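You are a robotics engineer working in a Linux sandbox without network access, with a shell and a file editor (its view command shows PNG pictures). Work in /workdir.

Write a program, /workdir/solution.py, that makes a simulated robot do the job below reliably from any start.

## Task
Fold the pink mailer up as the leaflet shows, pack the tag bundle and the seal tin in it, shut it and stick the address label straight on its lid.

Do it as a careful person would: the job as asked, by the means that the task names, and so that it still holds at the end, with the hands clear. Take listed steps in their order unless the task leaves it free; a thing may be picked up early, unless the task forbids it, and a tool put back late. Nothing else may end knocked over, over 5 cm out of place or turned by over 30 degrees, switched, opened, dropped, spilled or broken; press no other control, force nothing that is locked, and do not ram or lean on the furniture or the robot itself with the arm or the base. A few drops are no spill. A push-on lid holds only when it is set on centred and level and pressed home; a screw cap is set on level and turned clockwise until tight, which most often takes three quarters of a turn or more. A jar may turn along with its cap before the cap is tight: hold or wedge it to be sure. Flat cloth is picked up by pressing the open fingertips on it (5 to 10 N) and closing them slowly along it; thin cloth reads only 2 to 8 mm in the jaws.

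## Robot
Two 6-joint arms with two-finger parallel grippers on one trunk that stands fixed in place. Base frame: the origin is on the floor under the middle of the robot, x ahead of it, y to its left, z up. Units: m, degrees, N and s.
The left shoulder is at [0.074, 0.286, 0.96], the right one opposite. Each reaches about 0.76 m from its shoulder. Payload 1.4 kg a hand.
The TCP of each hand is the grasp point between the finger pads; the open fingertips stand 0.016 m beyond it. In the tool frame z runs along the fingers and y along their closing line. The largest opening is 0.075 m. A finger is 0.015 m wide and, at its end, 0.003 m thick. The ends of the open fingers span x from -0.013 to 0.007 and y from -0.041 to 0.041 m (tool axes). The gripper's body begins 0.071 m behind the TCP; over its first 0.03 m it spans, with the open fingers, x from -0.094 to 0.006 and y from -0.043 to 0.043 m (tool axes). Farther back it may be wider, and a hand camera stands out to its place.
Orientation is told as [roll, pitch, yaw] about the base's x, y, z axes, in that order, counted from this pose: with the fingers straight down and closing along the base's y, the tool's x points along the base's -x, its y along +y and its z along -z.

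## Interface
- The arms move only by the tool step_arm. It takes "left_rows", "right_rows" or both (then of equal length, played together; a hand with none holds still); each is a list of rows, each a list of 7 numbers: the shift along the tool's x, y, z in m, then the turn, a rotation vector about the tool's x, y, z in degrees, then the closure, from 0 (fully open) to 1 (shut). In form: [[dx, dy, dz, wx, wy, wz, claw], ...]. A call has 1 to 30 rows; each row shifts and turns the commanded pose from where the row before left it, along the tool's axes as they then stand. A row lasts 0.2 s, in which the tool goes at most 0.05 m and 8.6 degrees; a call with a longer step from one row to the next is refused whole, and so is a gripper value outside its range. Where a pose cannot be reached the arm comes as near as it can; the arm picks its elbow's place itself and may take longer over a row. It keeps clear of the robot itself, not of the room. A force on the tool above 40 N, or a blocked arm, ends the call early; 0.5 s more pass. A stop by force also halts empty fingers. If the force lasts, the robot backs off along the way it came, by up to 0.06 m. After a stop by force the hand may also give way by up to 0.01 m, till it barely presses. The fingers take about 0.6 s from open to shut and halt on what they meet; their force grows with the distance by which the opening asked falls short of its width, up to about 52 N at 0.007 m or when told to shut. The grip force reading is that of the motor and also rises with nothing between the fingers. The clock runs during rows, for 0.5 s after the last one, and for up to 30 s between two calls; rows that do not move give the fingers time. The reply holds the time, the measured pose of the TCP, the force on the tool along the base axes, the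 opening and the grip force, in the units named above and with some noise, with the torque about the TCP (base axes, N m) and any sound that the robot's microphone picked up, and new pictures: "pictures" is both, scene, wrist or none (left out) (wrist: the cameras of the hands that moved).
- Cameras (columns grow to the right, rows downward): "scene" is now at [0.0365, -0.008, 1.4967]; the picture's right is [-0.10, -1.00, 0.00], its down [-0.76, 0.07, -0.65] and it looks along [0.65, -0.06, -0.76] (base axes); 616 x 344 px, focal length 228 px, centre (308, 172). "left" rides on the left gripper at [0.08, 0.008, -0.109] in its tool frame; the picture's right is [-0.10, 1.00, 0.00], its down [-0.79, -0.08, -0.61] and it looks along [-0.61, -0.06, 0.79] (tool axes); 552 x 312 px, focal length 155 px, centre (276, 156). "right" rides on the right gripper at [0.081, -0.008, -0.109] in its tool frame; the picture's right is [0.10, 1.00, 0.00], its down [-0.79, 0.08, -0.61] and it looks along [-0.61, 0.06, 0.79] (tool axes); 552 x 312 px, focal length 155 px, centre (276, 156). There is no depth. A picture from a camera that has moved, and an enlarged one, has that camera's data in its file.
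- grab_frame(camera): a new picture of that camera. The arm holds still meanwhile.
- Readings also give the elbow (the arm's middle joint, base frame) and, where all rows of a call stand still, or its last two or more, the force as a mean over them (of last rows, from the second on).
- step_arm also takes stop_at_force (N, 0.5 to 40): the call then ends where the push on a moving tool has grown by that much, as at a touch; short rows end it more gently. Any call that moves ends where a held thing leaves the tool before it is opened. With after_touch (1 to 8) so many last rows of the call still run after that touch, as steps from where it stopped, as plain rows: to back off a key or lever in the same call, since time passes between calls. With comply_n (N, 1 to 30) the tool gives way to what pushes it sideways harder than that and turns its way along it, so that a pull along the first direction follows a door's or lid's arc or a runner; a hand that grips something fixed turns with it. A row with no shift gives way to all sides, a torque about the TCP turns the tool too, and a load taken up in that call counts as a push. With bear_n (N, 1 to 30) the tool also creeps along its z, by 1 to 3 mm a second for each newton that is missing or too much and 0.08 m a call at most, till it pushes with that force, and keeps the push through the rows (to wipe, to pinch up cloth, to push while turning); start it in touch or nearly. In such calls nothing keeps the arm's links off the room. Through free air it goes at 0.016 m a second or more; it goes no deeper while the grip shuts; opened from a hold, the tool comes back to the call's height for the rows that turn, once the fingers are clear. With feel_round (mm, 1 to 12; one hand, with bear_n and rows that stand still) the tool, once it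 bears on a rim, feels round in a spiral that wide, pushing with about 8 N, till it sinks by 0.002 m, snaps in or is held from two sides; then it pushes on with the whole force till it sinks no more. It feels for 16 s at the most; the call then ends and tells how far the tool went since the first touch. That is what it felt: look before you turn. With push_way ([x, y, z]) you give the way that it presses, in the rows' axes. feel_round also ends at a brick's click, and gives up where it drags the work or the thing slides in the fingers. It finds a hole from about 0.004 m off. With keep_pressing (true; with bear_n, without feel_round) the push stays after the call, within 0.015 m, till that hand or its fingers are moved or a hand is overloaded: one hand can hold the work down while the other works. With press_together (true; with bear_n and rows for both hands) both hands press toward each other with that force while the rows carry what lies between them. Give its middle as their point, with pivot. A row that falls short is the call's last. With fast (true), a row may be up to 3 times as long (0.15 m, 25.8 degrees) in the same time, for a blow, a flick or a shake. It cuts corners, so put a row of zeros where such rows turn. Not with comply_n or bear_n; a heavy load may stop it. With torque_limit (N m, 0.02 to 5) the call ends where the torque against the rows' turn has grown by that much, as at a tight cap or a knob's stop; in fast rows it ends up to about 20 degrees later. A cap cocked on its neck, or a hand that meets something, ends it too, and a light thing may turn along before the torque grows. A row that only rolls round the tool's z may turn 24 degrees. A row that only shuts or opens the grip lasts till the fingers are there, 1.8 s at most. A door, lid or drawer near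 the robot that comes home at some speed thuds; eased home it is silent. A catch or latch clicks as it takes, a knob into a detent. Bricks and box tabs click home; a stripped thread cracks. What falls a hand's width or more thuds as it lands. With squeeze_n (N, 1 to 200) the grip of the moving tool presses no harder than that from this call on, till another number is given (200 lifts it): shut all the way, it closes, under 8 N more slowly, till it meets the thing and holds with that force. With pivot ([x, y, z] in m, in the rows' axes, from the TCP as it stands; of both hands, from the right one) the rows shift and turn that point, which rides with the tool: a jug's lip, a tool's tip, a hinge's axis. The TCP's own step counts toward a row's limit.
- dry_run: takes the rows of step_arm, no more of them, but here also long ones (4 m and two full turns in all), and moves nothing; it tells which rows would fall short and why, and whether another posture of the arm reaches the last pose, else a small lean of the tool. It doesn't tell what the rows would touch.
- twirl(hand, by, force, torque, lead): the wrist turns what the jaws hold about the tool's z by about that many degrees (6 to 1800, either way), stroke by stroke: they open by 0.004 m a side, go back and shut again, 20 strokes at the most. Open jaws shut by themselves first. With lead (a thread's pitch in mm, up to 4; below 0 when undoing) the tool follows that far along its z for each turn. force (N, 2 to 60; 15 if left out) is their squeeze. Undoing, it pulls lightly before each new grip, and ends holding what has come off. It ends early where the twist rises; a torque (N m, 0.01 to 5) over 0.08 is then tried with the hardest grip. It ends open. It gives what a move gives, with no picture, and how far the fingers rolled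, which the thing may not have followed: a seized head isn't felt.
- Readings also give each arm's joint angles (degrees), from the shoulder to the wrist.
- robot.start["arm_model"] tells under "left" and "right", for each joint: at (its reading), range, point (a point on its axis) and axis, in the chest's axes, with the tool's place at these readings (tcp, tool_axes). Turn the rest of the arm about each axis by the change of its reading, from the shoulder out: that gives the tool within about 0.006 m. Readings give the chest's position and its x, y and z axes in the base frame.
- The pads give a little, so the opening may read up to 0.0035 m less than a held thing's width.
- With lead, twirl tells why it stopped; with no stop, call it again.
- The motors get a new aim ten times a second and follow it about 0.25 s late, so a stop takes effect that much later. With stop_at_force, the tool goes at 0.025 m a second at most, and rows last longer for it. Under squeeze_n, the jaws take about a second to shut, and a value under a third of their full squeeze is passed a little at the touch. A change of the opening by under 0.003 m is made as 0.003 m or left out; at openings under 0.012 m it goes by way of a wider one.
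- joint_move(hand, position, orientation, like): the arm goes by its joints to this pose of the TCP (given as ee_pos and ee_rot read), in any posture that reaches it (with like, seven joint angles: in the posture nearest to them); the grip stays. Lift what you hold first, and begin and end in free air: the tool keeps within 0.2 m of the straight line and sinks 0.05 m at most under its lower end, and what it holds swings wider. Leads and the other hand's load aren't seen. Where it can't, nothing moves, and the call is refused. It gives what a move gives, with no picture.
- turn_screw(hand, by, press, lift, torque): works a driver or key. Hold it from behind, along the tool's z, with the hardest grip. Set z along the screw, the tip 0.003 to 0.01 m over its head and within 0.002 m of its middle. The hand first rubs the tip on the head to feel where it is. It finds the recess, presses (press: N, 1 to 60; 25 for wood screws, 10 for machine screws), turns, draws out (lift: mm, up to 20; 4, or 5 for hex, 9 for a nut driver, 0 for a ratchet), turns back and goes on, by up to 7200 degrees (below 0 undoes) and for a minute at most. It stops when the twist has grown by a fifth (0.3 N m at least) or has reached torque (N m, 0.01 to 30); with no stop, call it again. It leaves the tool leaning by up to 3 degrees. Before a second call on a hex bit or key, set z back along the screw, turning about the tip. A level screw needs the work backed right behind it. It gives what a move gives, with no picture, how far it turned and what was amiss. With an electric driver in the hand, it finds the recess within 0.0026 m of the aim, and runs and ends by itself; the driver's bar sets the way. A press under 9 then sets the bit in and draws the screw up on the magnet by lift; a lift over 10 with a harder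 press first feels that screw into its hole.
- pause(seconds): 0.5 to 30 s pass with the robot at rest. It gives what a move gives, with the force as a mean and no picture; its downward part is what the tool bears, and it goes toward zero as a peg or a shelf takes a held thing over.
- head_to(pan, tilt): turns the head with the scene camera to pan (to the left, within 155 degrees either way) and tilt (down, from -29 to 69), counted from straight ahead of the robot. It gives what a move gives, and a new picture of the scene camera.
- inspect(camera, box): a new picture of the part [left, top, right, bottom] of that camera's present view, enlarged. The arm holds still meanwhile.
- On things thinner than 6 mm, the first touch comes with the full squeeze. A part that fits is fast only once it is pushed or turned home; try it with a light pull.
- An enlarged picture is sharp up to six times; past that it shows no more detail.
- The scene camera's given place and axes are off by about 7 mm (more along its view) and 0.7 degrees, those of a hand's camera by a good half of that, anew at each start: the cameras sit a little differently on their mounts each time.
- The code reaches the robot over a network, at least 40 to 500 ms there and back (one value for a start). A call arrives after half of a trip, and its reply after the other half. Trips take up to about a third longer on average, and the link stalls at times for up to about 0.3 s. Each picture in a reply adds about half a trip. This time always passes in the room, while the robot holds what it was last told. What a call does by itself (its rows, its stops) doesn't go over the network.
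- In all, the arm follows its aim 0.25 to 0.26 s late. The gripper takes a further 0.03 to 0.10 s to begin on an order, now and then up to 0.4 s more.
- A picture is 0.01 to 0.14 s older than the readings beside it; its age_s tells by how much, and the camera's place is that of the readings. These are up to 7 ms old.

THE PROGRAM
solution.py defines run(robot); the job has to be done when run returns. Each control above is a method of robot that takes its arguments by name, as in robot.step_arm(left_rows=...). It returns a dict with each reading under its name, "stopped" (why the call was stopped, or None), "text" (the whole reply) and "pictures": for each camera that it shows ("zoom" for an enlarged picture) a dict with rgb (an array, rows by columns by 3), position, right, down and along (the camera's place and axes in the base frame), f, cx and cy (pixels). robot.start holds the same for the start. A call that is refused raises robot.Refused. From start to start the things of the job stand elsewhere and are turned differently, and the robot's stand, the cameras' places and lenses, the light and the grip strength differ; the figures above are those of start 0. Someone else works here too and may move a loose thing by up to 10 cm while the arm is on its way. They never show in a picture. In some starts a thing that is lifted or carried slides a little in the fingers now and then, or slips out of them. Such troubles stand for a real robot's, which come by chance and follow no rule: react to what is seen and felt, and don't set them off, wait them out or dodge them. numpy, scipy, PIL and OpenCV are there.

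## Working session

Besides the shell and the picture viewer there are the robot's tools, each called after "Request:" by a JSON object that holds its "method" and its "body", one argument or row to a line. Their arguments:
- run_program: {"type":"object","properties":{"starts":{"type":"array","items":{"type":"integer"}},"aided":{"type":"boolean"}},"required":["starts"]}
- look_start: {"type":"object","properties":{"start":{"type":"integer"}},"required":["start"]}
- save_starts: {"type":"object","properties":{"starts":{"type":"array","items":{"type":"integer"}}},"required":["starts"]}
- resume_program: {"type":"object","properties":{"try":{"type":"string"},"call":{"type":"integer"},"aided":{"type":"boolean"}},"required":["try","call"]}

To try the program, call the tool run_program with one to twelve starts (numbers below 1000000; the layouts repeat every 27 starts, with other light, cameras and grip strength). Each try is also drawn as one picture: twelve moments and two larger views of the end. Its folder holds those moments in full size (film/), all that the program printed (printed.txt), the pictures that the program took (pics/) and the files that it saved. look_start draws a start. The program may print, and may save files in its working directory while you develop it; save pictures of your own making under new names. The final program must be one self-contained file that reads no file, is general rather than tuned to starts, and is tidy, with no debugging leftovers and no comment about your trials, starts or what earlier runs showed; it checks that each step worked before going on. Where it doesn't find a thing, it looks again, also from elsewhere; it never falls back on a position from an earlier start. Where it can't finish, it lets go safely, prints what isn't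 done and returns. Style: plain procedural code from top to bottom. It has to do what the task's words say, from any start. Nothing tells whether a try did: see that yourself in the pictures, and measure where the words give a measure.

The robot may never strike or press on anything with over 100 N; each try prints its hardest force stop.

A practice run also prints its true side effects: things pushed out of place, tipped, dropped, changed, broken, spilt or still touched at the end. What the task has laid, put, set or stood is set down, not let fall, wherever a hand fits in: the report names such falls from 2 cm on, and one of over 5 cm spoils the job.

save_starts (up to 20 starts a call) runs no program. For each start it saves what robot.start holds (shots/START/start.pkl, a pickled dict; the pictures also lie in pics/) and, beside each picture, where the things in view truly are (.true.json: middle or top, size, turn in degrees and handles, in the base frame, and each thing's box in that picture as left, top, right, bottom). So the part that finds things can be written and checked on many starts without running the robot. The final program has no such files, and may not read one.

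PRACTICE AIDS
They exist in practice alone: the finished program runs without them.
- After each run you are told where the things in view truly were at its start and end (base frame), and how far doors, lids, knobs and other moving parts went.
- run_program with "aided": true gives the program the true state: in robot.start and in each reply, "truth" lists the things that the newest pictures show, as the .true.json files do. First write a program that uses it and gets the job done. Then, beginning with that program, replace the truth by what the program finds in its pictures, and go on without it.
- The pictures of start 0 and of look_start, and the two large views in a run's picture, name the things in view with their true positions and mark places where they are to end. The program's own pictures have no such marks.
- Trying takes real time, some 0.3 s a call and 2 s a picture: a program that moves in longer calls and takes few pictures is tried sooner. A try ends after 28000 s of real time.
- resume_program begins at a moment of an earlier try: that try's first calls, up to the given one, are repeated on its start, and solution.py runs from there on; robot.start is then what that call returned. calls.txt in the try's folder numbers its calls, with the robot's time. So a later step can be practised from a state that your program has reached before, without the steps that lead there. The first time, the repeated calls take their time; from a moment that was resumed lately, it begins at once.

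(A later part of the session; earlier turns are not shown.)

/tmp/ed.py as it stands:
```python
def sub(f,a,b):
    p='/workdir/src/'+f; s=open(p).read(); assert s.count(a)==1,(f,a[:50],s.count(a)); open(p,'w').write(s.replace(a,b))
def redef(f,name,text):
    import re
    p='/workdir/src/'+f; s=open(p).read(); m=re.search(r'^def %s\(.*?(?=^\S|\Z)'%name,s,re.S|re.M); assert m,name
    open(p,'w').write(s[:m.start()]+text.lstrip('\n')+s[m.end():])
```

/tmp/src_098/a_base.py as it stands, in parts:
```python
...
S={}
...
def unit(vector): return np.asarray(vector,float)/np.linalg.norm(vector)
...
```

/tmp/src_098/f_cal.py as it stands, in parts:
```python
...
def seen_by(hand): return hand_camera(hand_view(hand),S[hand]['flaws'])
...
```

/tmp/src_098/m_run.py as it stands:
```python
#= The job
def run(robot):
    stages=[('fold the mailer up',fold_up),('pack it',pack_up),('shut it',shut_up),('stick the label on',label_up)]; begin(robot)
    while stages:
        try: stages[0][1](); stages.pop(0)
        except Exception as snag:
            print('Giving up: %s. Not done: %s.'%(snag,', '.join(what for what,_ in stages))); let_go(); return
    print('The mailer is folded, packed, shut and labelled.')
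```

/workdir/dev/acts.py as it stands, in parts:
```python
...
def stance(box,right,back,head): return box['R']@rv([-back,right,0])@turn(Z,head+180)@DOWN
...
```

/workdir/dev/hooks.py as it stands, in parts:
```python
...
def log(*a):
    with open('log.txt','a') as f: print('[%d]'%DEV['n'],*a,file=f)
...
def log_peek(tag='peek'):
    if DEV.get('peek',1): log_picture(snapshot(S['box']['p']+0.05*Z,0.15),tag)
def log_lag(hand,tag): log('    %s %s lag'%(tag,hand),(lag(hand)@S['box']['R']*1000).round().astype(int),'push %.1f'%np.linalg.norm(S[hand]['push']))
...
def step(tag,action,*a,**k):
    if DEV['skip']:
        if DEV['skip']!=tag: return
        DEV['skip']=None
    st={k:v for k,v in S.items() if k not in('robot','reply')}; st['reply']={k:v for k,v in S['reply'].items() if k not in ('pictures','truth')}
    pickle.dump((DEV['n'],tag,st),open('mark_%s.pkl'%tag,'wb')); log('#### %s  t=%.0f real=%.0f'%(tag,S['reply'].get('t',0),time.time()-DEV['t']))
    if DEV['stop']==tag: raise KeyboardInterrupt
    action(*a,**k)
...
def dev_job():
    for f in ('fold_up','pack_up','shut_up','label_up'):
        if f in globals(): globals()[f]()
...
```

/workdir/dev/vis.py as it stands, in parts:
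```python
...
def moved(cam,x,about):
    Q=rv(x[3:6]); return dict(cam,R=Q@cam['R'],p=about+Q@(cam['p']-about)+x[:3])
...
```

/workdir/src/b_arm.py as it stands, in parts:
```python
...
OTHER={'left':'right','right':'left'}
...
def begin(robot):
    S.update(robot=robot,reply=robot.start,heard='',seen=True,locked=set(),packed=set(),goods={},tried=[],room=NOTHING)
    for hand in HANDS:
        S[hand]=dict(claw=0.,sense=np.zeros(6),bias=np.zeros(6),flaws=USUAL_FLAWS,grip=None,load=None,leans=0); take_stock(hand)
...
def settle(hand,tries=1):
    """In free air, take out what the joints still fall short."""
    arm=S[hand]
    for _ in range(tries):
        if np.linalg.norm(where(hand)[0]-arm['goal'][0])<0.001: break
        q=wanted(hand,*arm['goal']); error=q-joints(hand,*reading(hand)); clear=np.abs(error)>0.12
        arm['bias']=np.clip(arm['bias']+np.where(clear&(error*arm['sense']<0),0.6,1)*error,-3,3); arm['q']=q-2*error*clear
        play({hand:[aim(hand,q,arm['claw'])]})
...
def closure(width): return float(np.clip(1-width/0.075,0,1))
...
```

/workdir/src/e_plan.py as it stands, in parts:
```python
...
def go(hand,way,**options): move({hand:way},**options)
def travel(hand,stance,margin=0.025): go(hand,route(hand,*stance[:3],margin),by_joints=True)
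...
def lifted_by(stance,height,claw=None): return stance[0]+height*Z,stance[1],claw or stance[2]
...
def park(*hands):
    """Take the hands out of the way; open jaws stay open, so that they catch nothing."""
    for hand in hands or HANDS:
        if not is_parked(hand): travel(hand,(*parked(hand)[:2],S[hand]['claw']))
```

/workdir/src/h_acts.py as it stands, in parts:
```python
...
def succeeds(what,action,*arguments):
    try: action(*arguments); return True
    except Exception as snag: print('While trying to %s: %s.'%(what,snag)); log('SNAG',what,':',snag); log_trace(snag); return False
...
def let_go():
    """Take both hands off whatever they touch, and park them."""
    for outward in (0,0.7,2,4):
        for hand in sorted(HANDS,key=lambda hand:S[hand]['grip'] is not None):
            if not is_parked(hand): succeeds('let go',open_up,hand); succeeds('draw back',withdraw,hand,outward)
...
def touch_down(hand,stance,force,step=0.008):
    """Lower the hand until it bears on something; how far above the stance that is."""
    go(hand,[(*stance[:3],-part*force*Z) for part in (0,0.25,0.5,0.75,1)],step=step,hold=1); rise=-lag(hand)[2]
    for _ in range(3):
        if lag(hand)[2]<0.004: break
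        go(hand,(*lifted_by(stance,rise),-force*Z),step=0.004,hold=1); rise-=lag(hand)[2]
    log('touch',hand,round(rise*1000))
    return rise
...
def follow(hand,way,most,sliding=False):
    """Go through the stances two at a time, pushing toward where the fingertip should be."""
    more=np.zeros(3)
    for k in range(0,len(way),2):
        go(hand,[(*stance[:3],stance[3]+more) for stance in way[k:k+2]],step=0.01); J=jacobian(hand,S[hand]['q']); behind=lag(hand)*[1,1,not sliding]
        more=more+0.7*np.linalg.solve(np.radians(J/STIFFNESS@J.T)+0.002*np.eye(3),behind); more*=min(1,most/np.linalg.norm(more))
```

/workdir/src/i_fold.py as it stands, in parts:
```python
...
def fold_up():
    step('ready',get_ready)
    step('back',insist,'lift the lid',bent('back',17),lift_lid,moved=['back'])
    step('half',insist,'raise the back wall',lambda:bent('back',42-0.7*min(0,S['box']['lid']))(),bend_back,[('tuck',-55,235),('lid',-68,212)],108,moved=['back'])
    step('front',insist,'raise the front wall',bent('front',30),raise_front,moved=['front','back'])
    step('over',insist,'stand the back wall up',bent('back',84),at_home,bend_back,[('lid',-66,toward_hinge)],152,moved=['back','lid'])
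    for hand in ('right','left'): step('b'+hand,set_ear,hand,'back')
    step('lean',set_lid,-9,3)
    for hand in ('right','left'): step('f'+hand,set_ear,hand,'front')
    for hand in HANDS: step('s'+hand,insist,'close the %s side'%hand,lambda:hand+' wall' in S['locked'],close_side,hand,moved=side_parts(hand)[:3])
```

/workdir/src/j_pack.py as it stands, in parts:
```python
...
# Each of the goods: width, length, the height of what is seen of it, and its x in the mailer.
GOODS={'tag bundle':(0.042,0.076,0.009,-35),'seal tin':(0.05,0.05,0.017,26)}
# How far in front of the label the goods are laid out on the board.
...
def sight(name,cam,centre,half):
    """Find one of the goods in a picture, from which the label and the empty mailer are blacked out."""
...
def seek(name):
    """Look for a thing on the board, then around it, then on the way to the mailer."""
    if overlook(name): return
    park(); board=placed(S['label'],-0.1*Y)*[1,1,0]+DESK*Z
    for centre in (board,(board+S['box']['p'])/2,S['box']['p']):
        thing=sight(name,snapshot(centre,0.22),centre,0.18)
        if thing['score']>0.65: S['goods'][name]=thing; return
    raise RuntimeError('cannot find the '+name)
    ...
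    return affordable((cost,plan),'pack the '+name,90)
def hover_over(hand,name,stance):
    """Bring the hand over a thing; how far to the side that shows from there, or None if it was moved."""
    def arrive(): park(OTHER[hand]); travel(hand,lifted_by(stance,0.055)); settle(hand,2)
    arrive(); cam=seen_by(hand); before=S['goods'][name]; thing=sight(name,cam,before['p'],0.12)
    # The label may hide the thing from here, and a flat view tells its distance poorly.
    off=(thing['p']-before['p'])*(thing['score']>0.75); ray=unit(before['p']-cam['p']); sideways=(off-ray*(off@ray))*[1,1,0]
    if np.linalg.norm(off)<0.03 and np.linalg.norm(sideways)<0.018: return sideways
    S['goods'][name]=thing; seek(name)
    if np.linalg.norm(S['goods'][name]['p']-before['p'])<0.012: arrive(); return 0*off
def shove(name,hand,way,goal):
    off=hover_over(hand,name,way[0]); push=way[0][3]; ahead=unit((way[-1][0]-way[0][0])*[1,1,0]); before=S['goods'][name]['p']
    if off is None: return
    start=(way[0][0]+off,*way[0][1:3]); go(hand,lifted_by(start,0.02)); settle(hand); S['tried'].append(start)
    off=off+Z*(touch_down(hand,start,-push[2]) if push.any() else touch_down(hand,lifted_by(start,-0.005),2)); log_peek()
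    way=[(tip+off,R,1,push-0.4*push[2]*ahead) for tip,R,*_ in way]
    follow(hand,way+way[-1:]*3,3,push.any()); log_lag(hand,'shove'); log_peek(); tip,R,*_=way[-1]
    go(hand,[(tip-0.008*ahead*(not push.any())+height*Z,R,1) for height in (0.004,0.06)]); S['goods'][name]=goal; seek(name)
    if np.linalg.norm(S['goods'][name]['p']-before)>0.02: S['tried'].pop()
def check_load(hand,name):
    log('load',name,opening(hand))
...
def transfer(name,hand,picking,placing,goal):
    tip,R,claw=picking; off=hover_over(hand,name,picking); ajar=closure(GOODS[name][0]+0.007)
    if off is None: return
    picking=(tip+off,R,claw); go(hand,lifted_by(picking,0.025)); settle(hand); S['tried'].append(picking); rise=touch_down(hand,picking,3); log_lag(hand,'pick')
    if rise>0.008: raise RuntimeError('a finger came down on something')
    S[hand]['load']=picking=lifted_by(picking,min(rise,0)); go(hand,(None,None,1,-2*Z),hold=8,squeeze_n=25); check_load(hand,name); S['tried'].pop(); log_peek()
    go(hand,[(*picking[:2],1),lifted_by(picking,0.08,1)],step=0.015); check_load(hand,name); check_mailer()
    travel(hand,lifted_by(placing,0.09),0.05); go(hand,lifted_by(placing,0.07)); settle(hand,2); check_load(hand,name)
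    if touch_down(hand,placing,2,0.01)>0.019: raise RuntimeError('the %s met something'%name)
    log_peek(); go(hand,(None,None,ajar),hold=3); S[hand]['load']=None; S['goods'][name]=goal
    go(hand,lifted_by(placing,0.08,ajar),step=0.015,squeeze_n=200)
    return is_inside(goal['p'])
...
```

```bash
cd /workdir; cp -r src /tmp/src_102; cat > /tmp/e.py <<'E'
exec(open('/workdir/dev/ed.py').read())
sub('j_pack.py',"'tag bundle':(0.042,0.076,0.009,-35)","'tag bundle':(0.042,0.076,0.015,-35)")
redef('j_pack.py','hover_over','''
def land(hand,name,stance,force):
    """Set the hand down at a thing as its own camera sees it; how far off the stance that is, or None if it was moved."""
    def arrive(): park(OTHER[hand]); travel(hand,lifted_by(stance,0.055)); settle(hand,2)
    def touch(off):
        start=(stance[0]+off,*stance[1:3]); go(hand,lifted_by(start,0.025)); settle(hand)
        return off+Z*touch_down(hand,start,force)
    arrive(); cam=seen_by(hand); before=S['goods'][name]; thing=sight(name,cam,before['p'],0.12); seen=thing['score']>0.75
    # The label may hide the thing from here, and a flat view tells its distance poorly.
    off=(thing['p']-before['p'])*seen; ray=unit(before['p']-cam['p']); sideways=(off-ray*(off@ray))*[1,1,0]
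    if np.linalg.norm(off)>0.03 or np.linalg.norm(sideways)>0.018:
        S['goods'][name]=thing; seek(name); seen=False; sideways=np.zeros(3)
        if np.linalg.norm(S['goods'][name]['p']-before['p'])>0.012: return None
        arrive()
    S['tried'].append(stance); first=touch(sideways)
    # The touch tells how high the camera truly was, and so how far off the thing lies.
    more=seen*(off-sideways+ray*first[2]/ray[2])*[1,1,0]; far=np.linalg.norm(more); log('land',sideways*1000,more*1000)
    if far<0.005 or first[2]>0.008: return first
    go(hand,lifted_by((stance[0]+first,*stance[1:3]),0.025))
    return touch(first+more*min(1,0.02/far)+Z*max(0,-0.012-first[2]))
''')
redef('j_pack.py','shove','''
def shove(name,hand,way,goal):
    push=way[0][3]; ahead=unit((way[-1][0]-way[0][0])*[1,1,0]); before=S['goods'][name]['p']
    off=land(hand,name,way[0],-push[2]) if push.any() else land(hand,name,lifted_by(way[0],-0.005),2)
    if off is None: return
    log_peek(); way=[(tip+off,R,1,push-0.4*push[2]*ahead) for tip,R,*_ in way]
    follow(hand,way+way[-1:]*3,3,push.any()); log_lag(hand,'shove'); log_peek(); tip,R,*_=way[-1]
    go(hand,[(tip-0.008*ahead*(not push.any())+height*Z,R,1) for height in (0.004,0.06)]); S['goods'][name]=goal; seek(name)
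    if np.linalg.norm(S['goods'][name]['p']-before)>0.02: S['tried'].pop()
''')
sub('j_pack.py','''    tip,R,claw=picking; off=hover_over(hand,name,picking); ajar=closure(GOODS[name][0]+0.007)
    if off is None: return
    picking=(tip+off,R,claw); go(hand,lifted_by(picking,0.025)); settle(hand); S['tried'].append(picking); rise=touch_down(hand,picking,3); log_lag(hand,'pick')
    if rise>0.008: raise RuntimeError('a finger came down on something')
    S[hand]['load']=picking=lifted_by(picking,min(rise,0)); go''','''    tip,R,claw=picking; off=land(hand,name,picking,3); ajar=closure(GOODS[name][0]+0.007)
    if off is None: return
    if off[2]>0.008: raise RuntimeError('a finger came down on something')
    S[hand]['load']=picking=(tip+np.minimum(off,[1,1,0]),R,claw); go''')
sub('i_fold.py',"    step('ready',get_ready)\n","")
open('/workdir/src/m_run.py','w').write('''#= The job
def run(robot):
    stages={'find the things':get_ready,'fold the mailer up':fold_up,'pack it':pack_up,'shut it':shut_up,'stick the label on':label_up}; begin(robot)
    for what in list(stages):
        for _ in range(2):
            if succeeds(what,stages[what]): del stages[what]; break
            let_go()
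        else: print('Not done: %s.'%', '.join(stages)); return
    print('The mailer is folded, packed, shut and labelled.')
''')
E
python3 /tmp/e.py; sed -i "s/    for f in ('fold_up','pack_up','shut_up','label_up'):/    step('ready',get_ready)\n    for f in ('fold_up','pack_up','shut_up','label_up'):/" dev/hooks.py; tail -12 dev/hooks.py; python3 dev/b.py once=0 peek=0; python3 dev/names.py; python3 /tmp/st.py 2>&1 | tail -20
```

```text
    try: globals().get('experiment',dev_job)(); log('FINISHED real=%.0f'%(time.time()-DEV['t']))
    except KeyboardInterrupt: log('HALT')
    except Exception: log('FAILED',traceback.format_exc()[-(90 if 'could not' in traceback.format_exc()[-90:] else 700):])
    if DEV.get('away',1): robot.head_to(pan=150,tilt=-25)
def dev_job():
    step('ready',get_ready)
    for f in ('fold_up','pack_up','shut_up','label_up'):
        if f in globals(): globals()[f]()
_insist=insist
def insist(what,done,action,*a,**k):
    if DEV.get('once',1) and 'slide' not in what and 'turn' not in what and 'place' not in what: k['tries']=DEV.get('once',1)
    _insist(what,done,action,*a,**k)
unused ['_', 'os', 'panel_points', 'run', 'sys']
tag bundle near 100 scores [0.57 0.63 0.74 0.86] along [-21.  -6.   9.  23.  30.] across [-20. -10.   6.  12.  14.] bad [(0.78, 307, 49, 73, 'start36', '531'), (0.81, 2, 17, 83, 'start41', '437'), (1.18, 316, 11, 21, 'start75', '419'), (0.78, 15, 82, 43, 'start75', '463'), (0.84, 44, 5, 30, 'start75', '571'), (0.85, 35, 12, 34, 'start75', '597'), (0.86, 30, 5, 39, 'start75', '714')]
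tag bundle over 92 scores [0.71 0.84 0.91 0.96] along [-22. -11.   1.   7.  13.] across [-18. -11.   9.  14.  19.] bad [(0.7, 298, 53, 45, 'start36', '539'), (0.58, 97, 3, 47, 'start75', '412'), (0.58, 97, 3, 47, 'start75', '412'), (1.63, 247, 23, 47, 'start75', '412'), (0.85, 352, 73, 18, 'start75', '425'), (1.16, 378, 75, 19, 'start75', '430'), (1.18, 419, 79, 10, 'start75', '436'), (1.41, 378, 19, 16, 'start75', '441'), (1.19, 452, 23, 24, 'start75', '447'), (1.08, 377, 8, 10, 'start75', '453'), (0.6, 394, 0, 65, 'start75', '464'), (0.59, 19, 23, 76, 'start67', '477'), (0.59, 18, 23, 76, 'start67', '495'), (0.57, 12, 61, 76, 'start67', '596')]
tag bundle head 42 scores [0.69 0.71 0.9  0.92] along [-8. -1.  5. 12. 15.] across [-20. -12.  -0.  10.  13.] bad [(0.81, 315, 46, 52, 'start36', '525'), (1.03, 145, 75, 48, 'start75', '414')]
seal tin near 33 scores [0.76 0.81 1.28 1.57] along [-21. -14.  -7.   2.   8.] across [-25. -14.  -2.  12.  17.] bad [(1.76, 30, 19, 43, 'start32', '560')]
seal tin over 129 scores [0.73 1.39 1.72 1.79] along [-21. -16. -10.   4.  14.] across [-21.  -9.   8.  14.  23.] bad []
seal tin head 18 scores [1.06 1.14 1.37 1.48] along [-14.  -7.   0.   6.  10.] across [-17. -10.  -0.  11.  14.] bad []
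```

Request:
{"method": "run_program", "body": {
  "starts": [108,109,110,111,112,113,114,115,116,117,118,119],
  "aided": true
}}

```text
start 108: the program ran to its end; ended at 1319 s after 594 calls; force stops 0; side effects: none; picture: runs/103_start108/film.png
truly, at the start (base frame, m): pink mailer middle [0.428, 0.124, 0.751], turned -103.0 degrees; tag bundle middle [0.436, -0.348, 0.768], turned -18.0 degrees; pink mailer inside top [0.432, 0.123, 0.752], turned -103.0 degrees; seal tin middle [0.412, -0.421, 0.767], turned -18.0 degrees; address label middle [0.464, -0.262, 0.834], turned -18.0 degrees; label feeder middle [0.476, -0.223, 0.796], turned -18.0 degrees; pink mailer right front ear middle [0.322, 0.038, 0.751], turned to -0.0 degrees (shut 90.0, open 0.0); swap goods board middle [0.45, -0.305, 0.754], turned -18.0 degrees; pink mailer front wall middle [0.345, 0.143, 0.751], turned to 0.0 degrees (shut 90.0, open 0.0); pink mailer right outer wall middle [0.401, 0.012, 0.751], turned to -0.0 degrees (shut 90.0, open 0.0); pink mailer right inner wall middle [0.387, -0.049, 0.751], turned to 0.0 degrees (shut 90.0, open 0.0); pink mailer right wall top middle [0.394, -0.019, 0.751], turned to 0.0 degrees (shut 90.0, open 0.0); pink mailer left front ear middle [0.371, 0.248, 0.751], turned to -0.0 degrees (shut 90.0, open 0.0); pink mailer right back ear middle [0.484, -0.001, 0.751], turned to 0.0 degrees (shut 90.0, open 0.0); pink mailer back wall middle [0.511, 0.104, 0.751], turned to -0.0 degrees (shut 90.0, open 0.0); pink mailer left outer wall middle [0.454, 0.236, 0.751], turned to -0.0 degrees (shut 90.0, open 0.0)
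truly, at the end (base frame, m): pink mailer middle [0.391, 0.118, 0.751], turned 177.0 degrees; pink mailer inside top [0.39, 0.114, 0.752], turned 177.0 degrees; address label middle [0.376, 0.118, 0.808], turned -6.0 degrees; swap goods board middle [0.45, -0.305, 0.754], turned -18.0 degrees; pink mailer right front ear middle [0.309, 0.154, 0.779], turned to 89.5 degrees (shut 90.0, open 0.0); pink mailer front wall middle [0.394, 0.174, 0.78], turned to 89.7 degrees (shut 90.0, open 0.0); pink mailer tuck flap middle [0.394, 0.172, 0.779], turned to 88.2 degrees (shut 90.0, open 0.0); label feeder middle [0.476, -0.223, 0.796], turned -18.0 degrees; pink mailer right wall top middle [0.307, 0.123, 0.809], turned to 87.9 degrees (shut 90.0, open 0.0); pink mailer right lid wing middle [0.316, 0.123, 0.785], turned to 96.1 degrees (shut 90.0, open 0.0); pink mailer right outer wall middle [0.305, 0.123, 0.78], turned to 89.6 degrees (shut 90.0, open 0.0); pink mailer right inner wall middle [0.31, 0.123, 0.781], turned to 92.0 degrees (shut 90.0, open 0.0); pink mailer lid middle [0.391, 0.118, 0.807], turned to 91.4 degrees (shut 90.0, open 0.0)
truly, parts that move: pink mailer right front ear turns from 90 (shut) to 0 (open) degrees: -0 at the start, -0 to 153 on the way, 89.5 at the end; pink mailer front wall turns from 90 (shut) to 0 (open) degrees: 0 at the start, -5.9 to 91.5 on the way, 89.7 at the end; pink mailer right outer wall turns from 90 (shut) to 0 (open) degrees: -0 at the start, -0 to 90.5 on the way, 89.6 at the end; pink mailer right inner wall turns from 90 (shut) to 0 (open) degrees: 0 at the start, 0 to 103 on the way, 92 at the end; pink mailer right wall top turns from 90 (shut) to 0 (open) degrees: 0 at the start, -0.2 to 102 on the way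, 87.9 at the end; pink mailer left front ear turns from 90 (shut) to 0 (open) degrees: -0 at the start, -0 to 149.3 on the way, 89.5 at the end; pink mailer right back ear turns from 90 (shut) to 0 (open) degrees: 0 at the start, -18.7 to 142.6 on the way, 89.5 at the end; pink mailer back wall turns from 90 (shut) to 0 (open) degrees: -0 at the start, -1.8 to 148.7 on the way, 90.8 at the end

start 109: the program ran to its end; ended at 1733 s after 807 calls; force stops 0; side effects: none; picture: runs/103_start109/film.png
truly, at the start (base frame, m): pink mailer middle [0.473, 0.279, 0.751], turned -24.0 degrees; tag bundle middle [0.532, -0.26, 0.768], turned 33.0 degrees; pink mailer inside top [0.475, 0.283, 0.752], turned -24.0 degrees; seal tin middle [0.574, -0.325, 0.767], turned 33.0 degrees; address label middle [0.483, -0.184, 0.834], turned 33.0 degrees; pink mailer left front ear middle [0.341, 0.246, 0.751], turned to -0.0 degrees (shut 90.0, open 0.0); pink mailer front wall middle [0.439, 0.202, 0.751], turned to 0.0 degrees (shut 90.0, open 0.0); pink mailer left outer wall middle [0.368, 0.326, 0.751], turned to -0.0 degrees (shut 90.0, open 0.0); pink mailer left wall top middle [0.34, 0.338, 0.751], turned to -0.0 degrees (shut 90.0, open 0.0); pink mailer left inner wall middle [0.311, 0.351, 0.751], turned to -0.0 degrees (shut 90.0, open 0.0); pink mailer right front ear middle [0.539, 0.159, 0.751], turned to -0.0 degrees (shut 90.0, open 0.0); pink mailer left back ear middle [0.408, 0.399, 0.751], turned to 0.0 degrees (shut 90.0, open 0.0); pink mailer right outer wall middle [0.579, 0.233, 0.751], turned to -0.0 degrees (shut 90.0, open 0.0); pink mailer back wall middle [0.508, 0.357, 0.751], turned to -0.0 degrees (shut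 90.0, open 0.0); label feeder middle [0.461, -0.15, 0.796], turned 33.0 degrees; pink mailer right inner wall middle [0.636, 0.208, 0.751], turned to 0.0 degrees (shut 90.0, open 0.0)
truly, at the end (base frame, m): pink mailer middle [0.384, 0.126, 0.751], turned 177.0 degrees; pink mailer inside top [0.384, 0.122, 0.752], turned 177.0 degrees; address label middle [0.357, 0.121, 0.808], turned -5.0 degrees; pink mailer right front ear middle [0.302, 0.161, 0.779], turned to 89.5 degrees (shut 90.0, open 0.0); pink mailer front wall middle [0.387, 0.182, 0.78], turned to 89.7 degrees (shut 90.0, open 0.0); pink mailer tuck flap middle [0.387, 0.18, 0.779], turned to 88.1 degrees (shut 90.0, open 0.0); pink mailer right wall top middle [0.301, 0.13, 0.809], turned to 91.1 degrees (shut 90.0, open 0.0); pink mailer right lid wing middle [0.309, 0.13, 0.785], turned to 95.0 degrees (shut 90.0, open 0.0); pink mailer right outer wall middle [0.298, 0.13, 0.78], turned to 89.6 degrees (shut 90.0, open 0.0); pink mailer right inner wall middle [0.303, 0.129, 0.78], turned to 88.5 degrees (shut 90.0, open 0.0); pink mailer lid middle [0.384, 0.125, 0.807], turned to 91.4 degrees (shut 90.0, open 0.0); swap goods board middle [0.508, -0.222, 0.754], turned 33.0 degrees; label feeder middle [0.461, -0.15, 0.796], turned 33.0 degrees
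truly, parts that move: pink mailer left front ear turns from 90 (shut) to 0 (open) degrees: -0 at the start, -0 to 154.3 on the way, 89.5 at the end; pink mailer front wall turns from 90 (shut) to 0 (open) degrees: 0 at the start, -7.4 to 91.5 on the way, 89.7 at the end; pink mailer left outer wall turns from 90 (shut) to 0 (open) degrees: -0 at the start, -0.1 to 90.5 on the way, 89.5 at the end; pink mailer left wall top turns from 90 (shut) to 0 (open) degrees: -0 at the start, -0 to 102.6 on the way, 91.2 at the end; pink mailer left inner wall turns from 90 (shut) to 0 (open) degrees: -0 at the start, -0 to 97 on the way, 88.2 at the end; pink mailer right front ear turns from 90 (shut) to 0 (open) degrees: -0 at the start, -0 to 144.8 on the way, 89.5 at the end; pink mailer left back ear turns from 90 (shut) to 0 (open) degrees: 0 at the start, -26.5 to 153.5 on the way, 89.5 at the end; pink mailer right outer wall turns from 90 (shut) to 0 (open) degrees: -0 at the start, -0.1 to 90.5 on the way, 89.6 at the end

start 110: the program ran to its end; ended at 1539 s after 686 calls; force stops 0; side effects: none; picture: runs/103_start110/film.png
truly, at the start (base frame, m): pink mailer middle [0.4, 0.095, 0.751], turned -115.0 degrees; tag bundle middle [0.546, -0.283, 0.768], turned 75.0 degrees; pink mailer inside top [0.404, 0.093, 0.752], turned -115.0 degrees; seal tin middle [0.621, -0.303, 0.767], turned 75.0 degrees; address label middle [0.459, -0.259, 0.834], turned 75.0 degrees; pink mailer right front ear middle [0.279, 0.033, 0.751], turned to -0.0 degrees (shut 90.0, open 0.0); pink mailer right outer wall middle [0.351, -0.009, 0.751], turned to -0.0 degrees (shut 90.0, open 0.0); pink mailer front wall middle [0.324, 0.131, 0.751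], turned to 0.0 degrees (shut 90.0, open 0.0); pink mailer right wall top middle [0.337, -0.037, 0.751], turned to -0.0 degrees (shut 90.0, open 0.0); pink mailer right inner wall middle [0.324, -0.065, 0.751], turned to 0.0 degrees (shut 90.0, open 0.0); pink mailer right back ear middle [0.429, -0.038, 0.751], turned to 0.0 degrees (shut 90.0, open 0.0); pink mailer back wall middle [0.477, 0.058, 0.751], turned to -0.0 degrees (shut 90.0, open 0.0); pink mailer left front ear middle [0.372, 0.228, 0.751], turned to -0.0 degrees (shut 90.0, open 0.0); pink mailer left outer wall middle [0.45, 0.199, 0.751], turned to -0.0 degrees (shut 90.0, open 0.0); pink mailer left wall top middle [0.463, 0.227, 0.751], turned to 0.0 degrees (shut 90.0, open 0.0); pink mailer right lid wing middle [0.512, -0.068, 0.751], turned to 0.0 degrees (shut 90.0, open 0.0)
truly, at the end (base frame, m): pink mailer middle [0.424, 0.05, 0.751], turned -151.0 degrees; tag bundle middle [0.456, 0.067, 0.761], turned -52.0 degrees; pink mailer inside top [0.426, 0.046, 0.752], turned -151.0 degrees; seal tin middle [0.395, 0.027, 0.76], turned 74.0 degrees; address label middle [0.408, 0.042, 0.808], turned 31.0 degrees; label feeder middle [0.42, -0.248, 0.796], turned 75.0 degrees; swap goods board middle [0.503, -0.271, 0.754], turned 75.0 degrees; desk top right drawer middle [0.512, -0.512, 0.636], slid to 0.0 (shut 0.0, open 0.33)
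truly, parts that move: pink mailer right front ear turns from 90 (shut) to 0 (open) degrees: -0 at the start, -0 to 151.2 on the way, 89.5 at the end; pink mailer right outer wall turns from 90 (shut) to 0 (open) degrees: -0 at the start, -0 to 90.5 on the way, 89.6 at the end; pink mailer front wall turns from 90 (shut) to 0 (open) degrees: 0 at the start, -6.5 to 91.5 on the way, 89.5 at the end; pink mailer right wall top turns from 90 (shut) to 0 (open) degrees: -0 at the start, -0.2 to 104.4 on the way, 87 at the end; pink mailer right inner wall turns from 90 (shut) to 0 (open) degrees: 0 at the start, 0 to 93.2 on the way, 92.7 at the end; pink mailer right back ear turns from 90 (shut) to 0 (open) degrees: 0 at the start, -20.7 to 153.9 on the way, 89.5 at the end; pink mailer back wall turns from 90 (shut) to 0 (open) degrees: -0 at the start, -1.5 to 149.5 on the way, 91 at the end; pink mailer left front ear turns from 90 (shut) to 0 (open) degrees: -0 at the start, -0 to 150 on the way, 89.5 at the end

start 111: the program ran to its end; ended at 1446 s after 621 calls; force stops 0; side effects: none; picture: runs/103_start111/film.png
truly, at the start (base frame, m): pink mailer middle [0.44, 0.185, 0.751], turned -89.0 degrees; tag bundle middle [0.405, -0.216, 0.768], turned -165.0 degrees; pink mailer inside top [0.444, 0.185, 0.752], turned -89.0 degrees; seal tin middle [0.386, -0.141, 0.767], turned -165.0 degrees; address label middle [0.428, -0.303, 0.834], turned -165.0 degrees; pink mailer front wall middle [0.356, 0.184, 0.751], turned to 0.0 degrees (shut 90.0, open 0.0); pink mailer right front ear middle [0.359, 0.076, 0.751], turned to -0.0 degrees (shut 90.0, open 0.0); pink mailer right outer wall middle [0.442, 0.07, 0.751], turned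 to -0.0 degrees (shut 90.0, open 0.0); pink mailer left front ear middle [0.355, 0.292, 0.751], turned to -0.0 degrees (shut 90.0, open 0.0); pink mailer right wall top middle [0.443, 0.039, 0.751], turned to 0.0 degrees (shut 90.0, open 0.0); swap goods board middle [0.417, -0.259, 0.754], turned -165.0 degrees; pink mailer right inner wall middle [0.443, 0.008, 0.751], turned to 0.0 degrees (shut 90.0, open 0.0); pink mailer left outer wall middle [0.438, 0.3, 0.751], turned to -0.0 degrees (shut 90.0, open 0.0); pink mailer back wall middle [0.525, 0.187, 0.751], turned to -0.0 degrees (shut 90.0, open 0.0); label feeder middle [0.439, -0.342, 0.796], turned -165.0 degrees; pink mailer right back ear middle [0.526, 0.079, 0.751], turned to 0.0 degrees (shut 90.0, open 0.0)
truly, at the end (base frame, m): address label middle [0.361, 0.132, 0.808], turned 178.0 degrees; label feeder middle [0.439, -0.342, 0.796], turned -165.0 degrees; swap goods board middle [0.417, -0.259, 0.754], turned -165.0 degrees; pink mailer front wall middle [0.38, 0.187, 0.78], turned to 89.4 degrees (shut 90.0, open 0.0); pink mailer tuck flap middle [0.38, 0.185, 0.779], turned to 88.3 degrees (shut 90.0, open 0.0); pink mailer right wall top middle [0.296, 0.132, 0.809], turned to 87.3 degrees (shut 90.0, open 0.0); pink mailer right lid wing middle [0.303, 0.133, 0.785], turned to 93.1 degrees (shut 90.0, open 0.0); pink mailer right outer wall middle [0.293, 0.132, 0.78], turned to 89.6 degrees (shut 90.0, open 0.0); pink mailer lid middle [0.379, 0.131, 0.807], turned to 91.3 degrees (shut 90.0, open 0.0)
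truly, parts that move: pink mailer front wall turns from 90 (shut) to 0 (open) degrees: 0 at the start, -7.7 to 91.5 on the way, 89.4 at the end; pink mailer right front ear turns from 90 (shut) to 0 (open) degrees: -0 at the start, -0 to 154 on the way, 89.5 at the end; pink mailer right outer wall turns from 90 (shut) to 0 (open) degrees: -0 at the start, -0 to 90.5 on the way, 89.6 at the end; pink mailer left front ear turns from 90 (shut) to 0 (open) degrees: -0 at the start, -0 to 151 on the way, 89.5 at the end; pink mailer right wall top turns from 90 (shut) to 0 (open) degrees: 0 at the start, -0.2 to 102 on the way, 87.3 at the end; pink mailer right inner wall turns from 90 (shut) to 0 (open) degrees: 0 at the start, 0 to 96.2 on the way, 92.6 at the end; pink mailer left outer wall turns from 90 (shut) to 0 (open) degrees: -0 at the start, -0 to 90.5 on the way, 89.5 at the end; pink mailer back wall turns from 90 (shut) to 0 (open) degrees: -0 at the start, -0.8 to 147.7 on the way, 90.9 at the end

start 112: the program ran to its end; ended at 1704 s after 736 calls; force stops 0; side effects: none; picture: runs/103_start112/film.png
truly, at the start (base frame, m): pink mailer middle [0.462, 0.206, 0.751], turned -123.0 degrees; tag bundle middle [0.635, -0.149, 0.768], turned 81.0 degrees; pink mailer inside top [0.465, 0.203, 0.752], turned -123.0 degrees; seal tin middle [0.712, -0.161, 0.767], turned 81.0 degrees; address label middle [0.546, -0.135, 0.834], turned 81.0 degrees; pink mailer right front ear middle [0.333, 0.16, 0.751], turned to -0.0 degrees (shut 90.0, open 0.0); pink mailer right wall top middle [0.382, 0.083, 0.751], turned to -0.0 degrees (shut 90.0, open 0.0); pink mailer right outer wall middle [0.399, 0.109, 0.751], turned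 to -0.0 degrees (shut 90.0, open 0.0); pink mailer right inner wall middle [0.365, 0.057, 0.751], turned to -0.0 degrees (shut 90.0, open 0.0); pink mailer front wall middle [0.391, 0.252, 0.751], turned to 0.0 degrees (shut 90.0, open 0.0); pink mailer right back ear middle [0.473, 0.07, 0.751], turned to 0.0 degrees (shut 90.0, open 0.0); pink mailer back wall middle [0.533, 0.159, 0.751], turned to -0.0 degrees (shut 90.0, open 0.0); pink mailer left front ear middle [0.451, 0.342, 0.751], turned to -0.0 degrees (shut 90.0, open 0.0); pink mailer right lid wing middle [0.551, 0.03, 0.751], turned to 0.0 degrees (shut 90.0, open 0.0); pink mailer left outer wall middle [0.524, 0.302, 0.751], turned to -0.0 degrees (shut 90.0, open 0.0); label feeder middle [0.506, -0.129, 0.796], turned 81.0 degrees
truly, at the end (base frame, m): pink mailer middle [0.44, 0.045, 0.751], turned -154.0 degrees; address label middle [0.423, 0.033, 0.808], turned 26.0 degrees
truly, parts that move: pink mailer right front ear turns from 90 (shut) to 0 (open) degrees: -0 at the start, -0 to 153.3 on the way, 89.5 at the end; pink mailer right wall top turns from 90 (shut) to 0 (open) degrees: -0 at the start, -0.2 to 104.4 on the way, 92.6 at the end; pink mailer right outer wall turns from 90 (shut) to 0 (open) degrees: -0 at the start, -0.1 to 90.5 on the way, 89.6 at the end; pink mailer right inner wall turns from 90 (shut) to 0 (open) degrees: -0 at the start, -0 to 98.9 on the way, 87.2 at the end; pink mailer front wall turns from 90 (shut) to 0 (open) degrees: 0 at the start, -6.8 to 91.5 on the way, 89.7 at the end; pink mailer right back ear turns from 90 (shut) to 0 (open) degrees: 0 at the start, -11.3 to 147.3 on the way, 89.5 at the end; pink mailer back wall turns from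 90 (shut) to 0 (open) degrees: -0 at the start, -1.9 to 146 on the way, 90.8 at the end; pink mailer left front ear turns from 90 (shut) to 0 (open) degrees: -0 at the start, -0 to 156.7 on the way, 89.5 at the end

start 113: the program ran to its end; ended at 1597 s after 706 calls; force stops 0; side effects: none; picture: runs/103_start113/film.png
truly, at the start (base frame, m): pink mailer middle [0.468, 0.205, 0.751], turned -88.0 degrees; tag bundle middle [0.563, -0.299, 0.768], turned 19.0 degrees; pink mailer inside top [0.472, 0.206, 0.752], turned -88.0 degrees; seal tin middle [0.589, -0.372, 0.767], turned 19.0 degrees; address label middle [0.533, -0.214, 0.834], turned 19.0 degrees; pink mailer right front ear middle [0.389, 0.094, 0.751], turned to -0.0 degrees (shut 90.0, open 0.0); pink mailer front wall middle [0.383, 0.202, 0.751], turned to -0.0 degrees (shut 90.0, open 0.0); pink mailer right outer wall middle [0.473, 0.091, 0.751], turned to -0.0 degrees (shut 90.0, open 0.0); pink mailer right wall top middle [0.474, 0.059, 0.751], turned to 0.0 degrees (shut 90.0, open 0.0); pink mailer right inner wall middle [0.475, 0.028, 0.751], turned to 0.0 degrees (shut 90.0, open 0.0); pink mailer left front ear middle [0.38, 0.31, 0.751], turned to -0.0 degrees (shut 90.0, open 0.0); pink mailer right back ear middle [0.556, 0.101, 0.751], turned to 0.0 degrees (shut 90.0, open 0.0); pink mailer left outer wall middle [0.463, 0.32, 0.751], turned to -0.0 degrees (shut 90.0, open 0.0); pink mailer back wall middle [0.553, 0.209, 0.751], turned to -0.0 degrees (shut 90.0, open 0.0); pink mailer left wall top middle [0.462, 0.352, 0.751], turned to 0.0 degrees (shut 90.0, open 0.0); label feeder middle [0.52, -0.176, 0.796], turned 19.0 degrees
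truly, at the end (base frame, m): pink mailer middle [0.41, 0.125, 0.751], turned -179.0 degrees; pink mailer inside top [0.41, 0.121, 0.752], turned -179.0 degrees; address label middle [0.396, 0.126, 0.808], turned 3.0 degrees; pink mailer right front ear middle [0.326, 0.156, 0.779], turned to 89.5 degrees (shut 90.0, open 0.0); pink mailer front wall middle [0.409, 0.181, 0.78], turned to 89.7 degrees (shut 90.0, open 0.0); pink mailer tuck flap middle [0.409, 0.179, 0.779], turned to 88.2 degrees (shut 90.0, open 0.0); pink mailer right wall top middle [0.326, 0.124, 0.809], turned to 88.8 degrees (shut 90.0, open 0.0); swap goods board middle [0.548, -0.257, 0.754], turned 19.0 degrees; pink mailer right lid wing middle [0.335, 0.125, 0.785], turned to 96.3 degrees (shut 90.0, open 0.0); pink mailer right outer wall middle [0.324, 0.124, 0.78], turned to 89.6 degrees (shut 90.0, open 0.0); pink mailer right inner wall middle [0.329, 0.124, 0.781], turned to 91.0 degrees (shut 90.0, open 0.0); pink mailer lid middle [0.41, 0.125, 0.807], turned to 91.4 degrees (shut 90.0, open 0.0); label feeder middle [0.52, -0.176, 0.796], turned 19.0 degrees
truly, parts that move: pink mailer right front ear turns from 90 (shut) to 0 (open) degrees: -0 at the start, -0 to 145.8 on the way, 89.5 at the end; pink mailer front wall turns from 90 (shut) to 0 (open) degrees: -0 at the start, -8.1 to 91.5 on the way, 89.7 at the end; pink mailer right outer wall turns from 90 (shut) to 0 (open) degrees: -0 at the start, -0.1 to 90.5 on the way, 89.6 at the end; pink mailer right wall top turns from 90 (shut) to 0 (open) degrees: 0 at the start, -0.2 to 101.5 on the way, 88.8 at the end; pink mailer right inner wall turns from 90 (shut) to 0 (open) degrees: 0 at the start, 0 to 96.8 on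 the way, 91 at the end; pink mailer left front ear turns from 90 (shut) to 0 (open) degrees: -0 at the start, -0 to 154.6 on the way, 89.5 at the end; pink mailer right back ear turns from 90 (shut) to 0 (open) degrees: 0 at the start, -17.9 to 147.7 on the way, 89.5 at the end; pink mailer left outer wall turns from 90 (shut) to 0 (open) degrees: -0 at the start, -0 to 90.5 on the way, 89.6 at the end

start 114: the program ran to its end; ended at 456 s after 244 calls; force stops 0; side effects: none; picture: runs/103_start114/film.png
truly, at the start (base frame, m): pink mailer middle [0.457, 0.294, 0.751], turned -67.0 degrees; tag bundle middle [0.627, -0.156, 0.768], turned 38.0 degrees; pink mailer inside top [0.461, 0.296, 0.752], turned -67.0 degrees; seal tin middle [0.675, -0.217, 0.767], turned 38.0 degrees; address label middle [0.572, -0.084, 0.834], turned 38.0 degrees; label feeder middle [0.547, -0.052, 0.796], turned 38.0 degrees; pink mailer front wall middle [0.379, 0.261, 0.751], turned to -0.0 degrees (shut 90.0, open 0.0); pink mailer right front ear middle [0.422, 0.162, 0.751], turned to -0.0 degrees (shut 90.0, open 0.0); pink mailer left front ear middle [0.338, 0.361, 0.751], turned to -0.0 degrees (shut 90.0, open 0.0); pink mailer right outer wall middle [0.502, 0.189, 0.751], turned to -0.0 degrees (shut 90.0, open 0.0); swap goods board middle [0.6, -0.12, 0.754], turned 38.0 degrees; pink mailer right wall top middle [0.514, 0.16, 0.751], turned to 0.0 degrees (shut 90.0, open 0.0); pink mailer right inner wall middle [0.526, 0.131, 0.751], turned to 0.0 degrees (shut 90.0, open 0.0); pink mailer left outer wall middle [0.412, 0.4, 0.751], turned to -0.0 degrees (shut 90.0, open 0.0); pink mailer left wall top middle [0.4, 0.429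, 0.751], turned to 0.0 degrees (shut 90.0, open 0.0); pink mailer back wall middle [0.535, 0.328, 0.751], turned to -0.0 degrees (shut 90.0, open 0.0)
truly, at the end (base frame, m): pink mailer middle [0.423, 0.251, 0.794], turned -65.0 degrees; tag bundle middle [0.627, -0.156, 0.768], turned 38.0 degrees; pink mailer inside top [0.426, 0.252, 0.792], turned -65.0 degrees; seal tin middle [0.675, -0.217, 0.767], turned 38.0 degrees; address label middle [0.572, -0.084, 0.834], turned 38.0 degrees; pink mailer left front ear middle [0.33, 0.327, 0.858], turned to -0.0 degrees (shut 90.0, open 0.0); pink mailer left inner wall middle [0.349, 0.412, 0.794], turned to -0.0 degrees (shut 90.0, open 0.0); pink mailer left wall top middle [0.362, 0.384, 0.794], turned to -0.0 degrees (shut 90.0, open 0.0); pink mailer left outer wall middle [0.375, 0.355, 0.794], turned to 0.2 degrees (shut 90.0, open 0.0); pink mailer front wall middle [0.374, 0.228, 0.859], turned to 1.3 degrees (shut 90.0, open 0.0); pink mailer left back ear middle [0.435, 0.376, 0.751], turned to 0.0 degrees (shut 90.0, open 0.0); pink mailer left lid wing middle [0.518, 0.404, 0.757], turned to 15.9 degrees (shut 90.0, open 0.0); pink mailer back wall middle [0.482, 0.278, 0.751], turned to 50.2 degrees (shut 90.0, open 0.0); pink mailer right front ear middle [0.421, 0.131, 0.859], turned to 1.3 degrees (shut 90.0, open 0.0); pink mailer lid middle [0.558, 0.314, 0.751], turned to 0.0 degrees (shut 90.0, open 0.0)
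truly, parts that move: pink mailer front wall turns from 90 (shut) to 0 (open) degrees: -0 at the start, -9.6 to 1.3 on the way, 1.3 at the end; pink mailer right front ear turns from 90 (shut) to 0 (open) degrees: -0 at the start, -0 to 1.4 on the way, 1.3 at the end; pink mailer left front ear turns from 90 (shut) to 0 (open) degrees: -0 at the start, -0 to -0 on the way, -0 at the end; pink mailer right outer wall turns from 90 (shut) to 0 (open) degrees: -0 at the start, -0.1 to 1.2 on the way, 0.4 at the end; pink mailer right wall top turns from 90 (shut) to 0 (open) degrees: 0 at the start, -0.1 to 0.1 on the way, 0.1 at the end; pink mailer right inner wall turns from 90 (shut) to 0 (open) degrees: 0 at the start, 0 to 0.1 on the way, 0.1 at the end; pink mailer left outer wall turns from 90 (shut) to 0 (open) degrees: -0 at the start, -0.3 to 0.2 on the way, 0.2 at the end; pink mailer left wall top turns from 90 (shut) to 0 (open) degrees: 0 at the start, 0 to 0 on the way, -0 at the end
While trying to raise the front wall: found no room to pinch the front wall.
While trying to raise the front wall: found no room to pinch the front wall.
While trying to raise the front wall: found no room to pinch the front wall.
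While trying to raise the front wall: found no room to pinch the front wall.

start 115: the program ran to its end; ended at 1799 s after 850 calls; force stops 0; side effects: none; picture: runs/103_start115/film.png
truly, at the start (base frame, m): pink mailer middle [0.416, 0.256, 0.751], turned -106.0 degrees; tag bundle middle [0.506, -0.145, 0.768], turned -171.0 degrees; pink mailer inside top [0.419, 0.255, 0.752], turned -106.0 degrees; seal tin middle [0.495, -0.069, 0.767], turned -171.0 degrees; address label middle [0.52, -0.235, 0.834], turned -171.0 degrees; pink mailer right front ear middle [0.305, 0.176, 0.751], turned to -0.0 degrees (shut 90.0, open 0.0); pink mailer right outer wall middle [0.383, 0.145, 0.751], turned to -0.0 degrees (shut 90.0, open 0.0); pink mailer right wall top middle [0.374, 0.115, 0.751], turned to 0.0 degrees (shut 90.0, open 0.0); pink mailer front wall middle [0.334, 0.28, 0.751], turned to -0.0 degrees (shut 90.0, open 0.0); pink mailer right inner wall middle [0.365, 0.086, 0.751], turned to 0.0 degrees (shut 90.0, open 0.0); pink mailer right back ear middle [0.465, 0.128, 0.751], turned to 0.0 degrees (shut 90.0, open 0.0); pink mailer back wall middle [0.497, 0.232, 0.751], turned to -0.0 degrees (shut 90.0, open 0.0); pink mailer left front ear middle [0.366, 0.383, 0.751], turned to -0.0 degrees (shut 90.0, open 0.0); label feeder middle [0.526, -0.275, 0.796], turned -171.0 degrees; pink mailer left outer wall middle [0.448, 0.366, 0.751], turned to -0.0 degrees (shut 90.0, open 0.0); pink mailer right lid wing middle [0.551, 0.112, 0.751], turned to 0.0 degrees (shut 90.0, open 0.0)
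truly, at the end (base frame, m): address label middle [0.372, 0.118, 0.808], turned 175.0 degrees; pink mailer front wall middle [0.392, 0.168, 0.78], turned to 89.7 degrees (shut 90.0, open 0.0); pink mailer tuck flap middle [0.391, 0.166, 0.779], turned to 88.1 degrees (shut 90.0, open 0.0); label feeder middle [0.526, -0.275, 0.796], turned -171.0 degrees; pink mailer right wall top middle [0.304, 0.118, 0.809], turned to 88.3 degrees (shut 90.0, open 0.0); pink mailer right lid wing middle [0.311, 0.118, 0.785], turned to 90.7 degrees (shut 90.0, open 0.0); pink mailer right outer wall middle [0.302, 0.118, 0.78], turned to 89.6 degrees (shut 90.0, open 0.0); pink mailer lid middle [0.388, 0.112, 0.807], turned to 91.4 degrees (shut 90.0, open 0.0)
truly, parts that move: pink mailer right front ear turns from 90 (shut) to 0 (open) degrees: -0 at the start, -0 to 139.6 on the way, 89.5 at the end; pink mailer right outer wall turns from 90 (shut) to 0 (open) degrees: -0 at the start, -0.1 to 90.5 on the way, 89.6 at the end; pink mailer right wall top turns from 90 (shut) to 0 (open) degrees: 0 at the start, -0.2 to 100.9 on the way, 88.3 at the end; pink mailer front wall turns from 90 (shut) to 0 (open) degrees: -0 at the start, -8.2 to 91.5 on the way, 89.7 at the end; pink mailer right inner wall turns from 90 (shut) to 0 (open) degrees: 0 at the start, 0 to 100.3 on the way, 91.7 at the end; pink mailer right back ear turns from 90 (shut) to 0 (open) degrees: 0 at the start, -14.7 to 145.7 on the way, 89.5 at the end; pink mailer back wall turns from 90 (shut) to 0 (open) degrees: -0 at the start, -1.7 to 147.6 on the way, 90.8 at the end; pink mailer left front ear turns from 90 (shut) to 0 (open) degrees: -0 at the start, -0 to 160.2 on the way, 89.5 at the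 end
While trying to pack the tag bundle: a finger came down on something.

start 116: the program ran to its end; ended at 1480 s after 605 calls; force stops 0; side effects: none; picture: runs/103_start116/film.png
truly, at the start (base frame, m): pink mailer middle [0.343, 0.175, 0.751], turned -96.0 degrees; tag bundle middle [0.485, -0.161, 0.768], turned -178.0 degrees; pink mailer inside top [0.347, 0.175, 0.752], turned -96.0 degrees; seal tin middle [0.483, -0.084, 0.767], turned -178.0 degrees; address label middle [0.488, -0.251, 0.834], turned -178.0 degrees; pink mailer right outer wall middle [0.331, 0.061, 0.751], turned to 0.0 degrees (shut 90.0, open 0.0); pink mailer right front ear middle [0.249, 0.076, 0.751], turned to -0.0 degrees (shut 90.0, open 0.0); pink mailer front wall middle [0.259, 0.184, 0.751], turned to -0.0 degrees (shut 90.0, open 0.0); pink mailer right wall top middle [0.328, 0.03, 0.751], turned to 0.0 degrees (shut 90.0, open 0.0); pink mailer right back ear middle [0.415, 0.059, 0.751], turned to 0.0 degrees (shut 90.0, open 0.0); pink mailer back wall middle [0.427, 0.167, 0.751], turned to -0.0 degrees (shut 90.0, open 0.0); pink mailer right inner wall middle [0.325, -0.001, 0.751], turned to 0.0 degrees (shut 90.0, open 0.0); pink mailer left outer wall middle [0.355, 0.29, 0.751], turned to -0.0 degrees (shut 90.0, open 0.0); pink mailer left front ear middle [0.271, 0.291, 0.751], turned to -0.0 degrees (shut 90.0, open 0.0); pink mailer left back ear middle [0.437, 0.274, 0.751], turned to 0.0 degrees (shut 90.0, open 0.0); pink mailer right lid wing middle [0.502, 0.059, 0.751], turned to 0.0 degrees (shut 90.0, open 0.0)
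truly, at the end (base frame, m): address label middle [0.369, 0.116, 0.808], turned 174.0 degrees; label feeder middle [0.489, -0.292, 0.796], turned -178.0 degrees; pink mailer front wall middle [0.392, 0.167, 0.78], turned to 89.7 degrees (shut 90.0, open 0.0); pink mailer tuck flap middle [0.392, 0.165, 0.779], turned to 88.1 degrees (shut 90.0, open 0.0); pink mailer right wall top middle [0.303, 0.12, 0.809], turned to 90.4 degrees (shut 90.0, open 0.0); pink mailer right lid wing middle [0.309, 0.12, 0.785], turned to 89.0 degrees (shut 90.0, open 0.0); pink mailer right outer wall middle [0.301, 0.12, 0.78], turned to 89.5 degrees (shut 90.0, open 0.0); pink mailer lid middle [0.386, 0.111, 0.807], turned to 91.4 degrees (shut 90.0, open 0.0); swap goods board middle [0.486, -0.206, 0.754], turned -178.0 degrees
truly, parts that move: pink mailer right outer wall turns from 90 (shut) to 0 (open) degrees: 0 at the start, 0 to 90.5 on the way, 89.5 at the end; pink mailer right front ear turns from 90 (shut) to 0 (open) degrees: -0 at the start, -0 to 135 on the way, 89.5 at the end; pink mailer front wall turns from 90 (shut) to 0 (open) degrees: -0 at the start, -7.7 to 91.5 on the way, 89.7 at the end; pink mailer right wall top turns from 90 (shut) to 0 (open) degrees: 0 at the start, -0.2 to 102.5 on the way, 90.4 at the end; pink mailer right back ear turns from 90 (shut) to 0 (open) degrees: 0 at the start, -14.8 to 141.1 on the way, 89.5 at the end; pink mailer back wall turns from 90 (shut) to 0 (open) degrees: -0 at the start, -1.1 to 147.7 on the way, 90.8 at the end; pink mailer right inner wall turns from 90 (shut) to 0 (open) degrees: 0 at the start, 0 to 93.6 on the way, 88.9 at the end; pink mailer left outer wall turns from 90 (shut) to 0 (open)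 degrees: -0 at the start, -0.3 to 90.5 on the way, 89.5 at the end

start 117: the program ran to its end; ended at 1844 s after 692 calls; force stops 0; side effects: none; picture: runs/103_start117/film.png
truly, at the start (base frame, m): pink mailer middle [0.466, 0.095, 0.751], turned -59.0 degrees; tag bundle middle [0.529, -0.296, 0.768], turned 29.0 degrees; pink mailer inside top [0.469, 0.097, 0.752], turned -59.0 degrees; seal tin middle [0.567, -0.363, 0.767], turned 29.0 degrees; address label middle [0.485, -0.217, 0.834], turned 29.0 degrees; pink mailer left front ear middle [0.339, 0.146, 0.751], turned to -0.0 degrees (shut 90.0, open 0.0); pink mailer front wall middle [0.393, 0.052, 0.751], turned to 0.0 degrees (shut 90.0, open 0.0); pink mailer left outer wall middle [0.407, 0.194, 0.751], turned to -0.0 degrees (shut 90.0, open 0.0); pink mailer left wall top middle [0.391, 0.221, 0.751], turned to 0.0 degrees (shut 90.0, open 0.0); pink mailer right front ear middle [0.449, -0.04, 0.751], turned to -0.0 degrees (shut 90.0, open 0.0); pink mailer left inner wall middle [0.376, 0.248, 0.751], turned to 0.0 degrees (shut 90.0, open 0.0); pink mailer right outer wall middle [0.524, -0.004, 0.751], turned to -0.0 degrees (shut 90.0, open 0.0); pink mailer left back ear middle [0.483, 0.23, 0.751], turned to 0.0 degrees (shut 90.0, open 0.0); label feeder middle [0.465, -0.181, 0.796], turned 29.0 degrees; pink mailer back wall middle [0.539, 0.138, 0.751], turned to -0.0 degrees (shut 90.0, open 0.0); pink mailer right wall top middle [0.54, -0.031, 0.751], turned to 0.0 degrees (shut 90.0, open 0.0)
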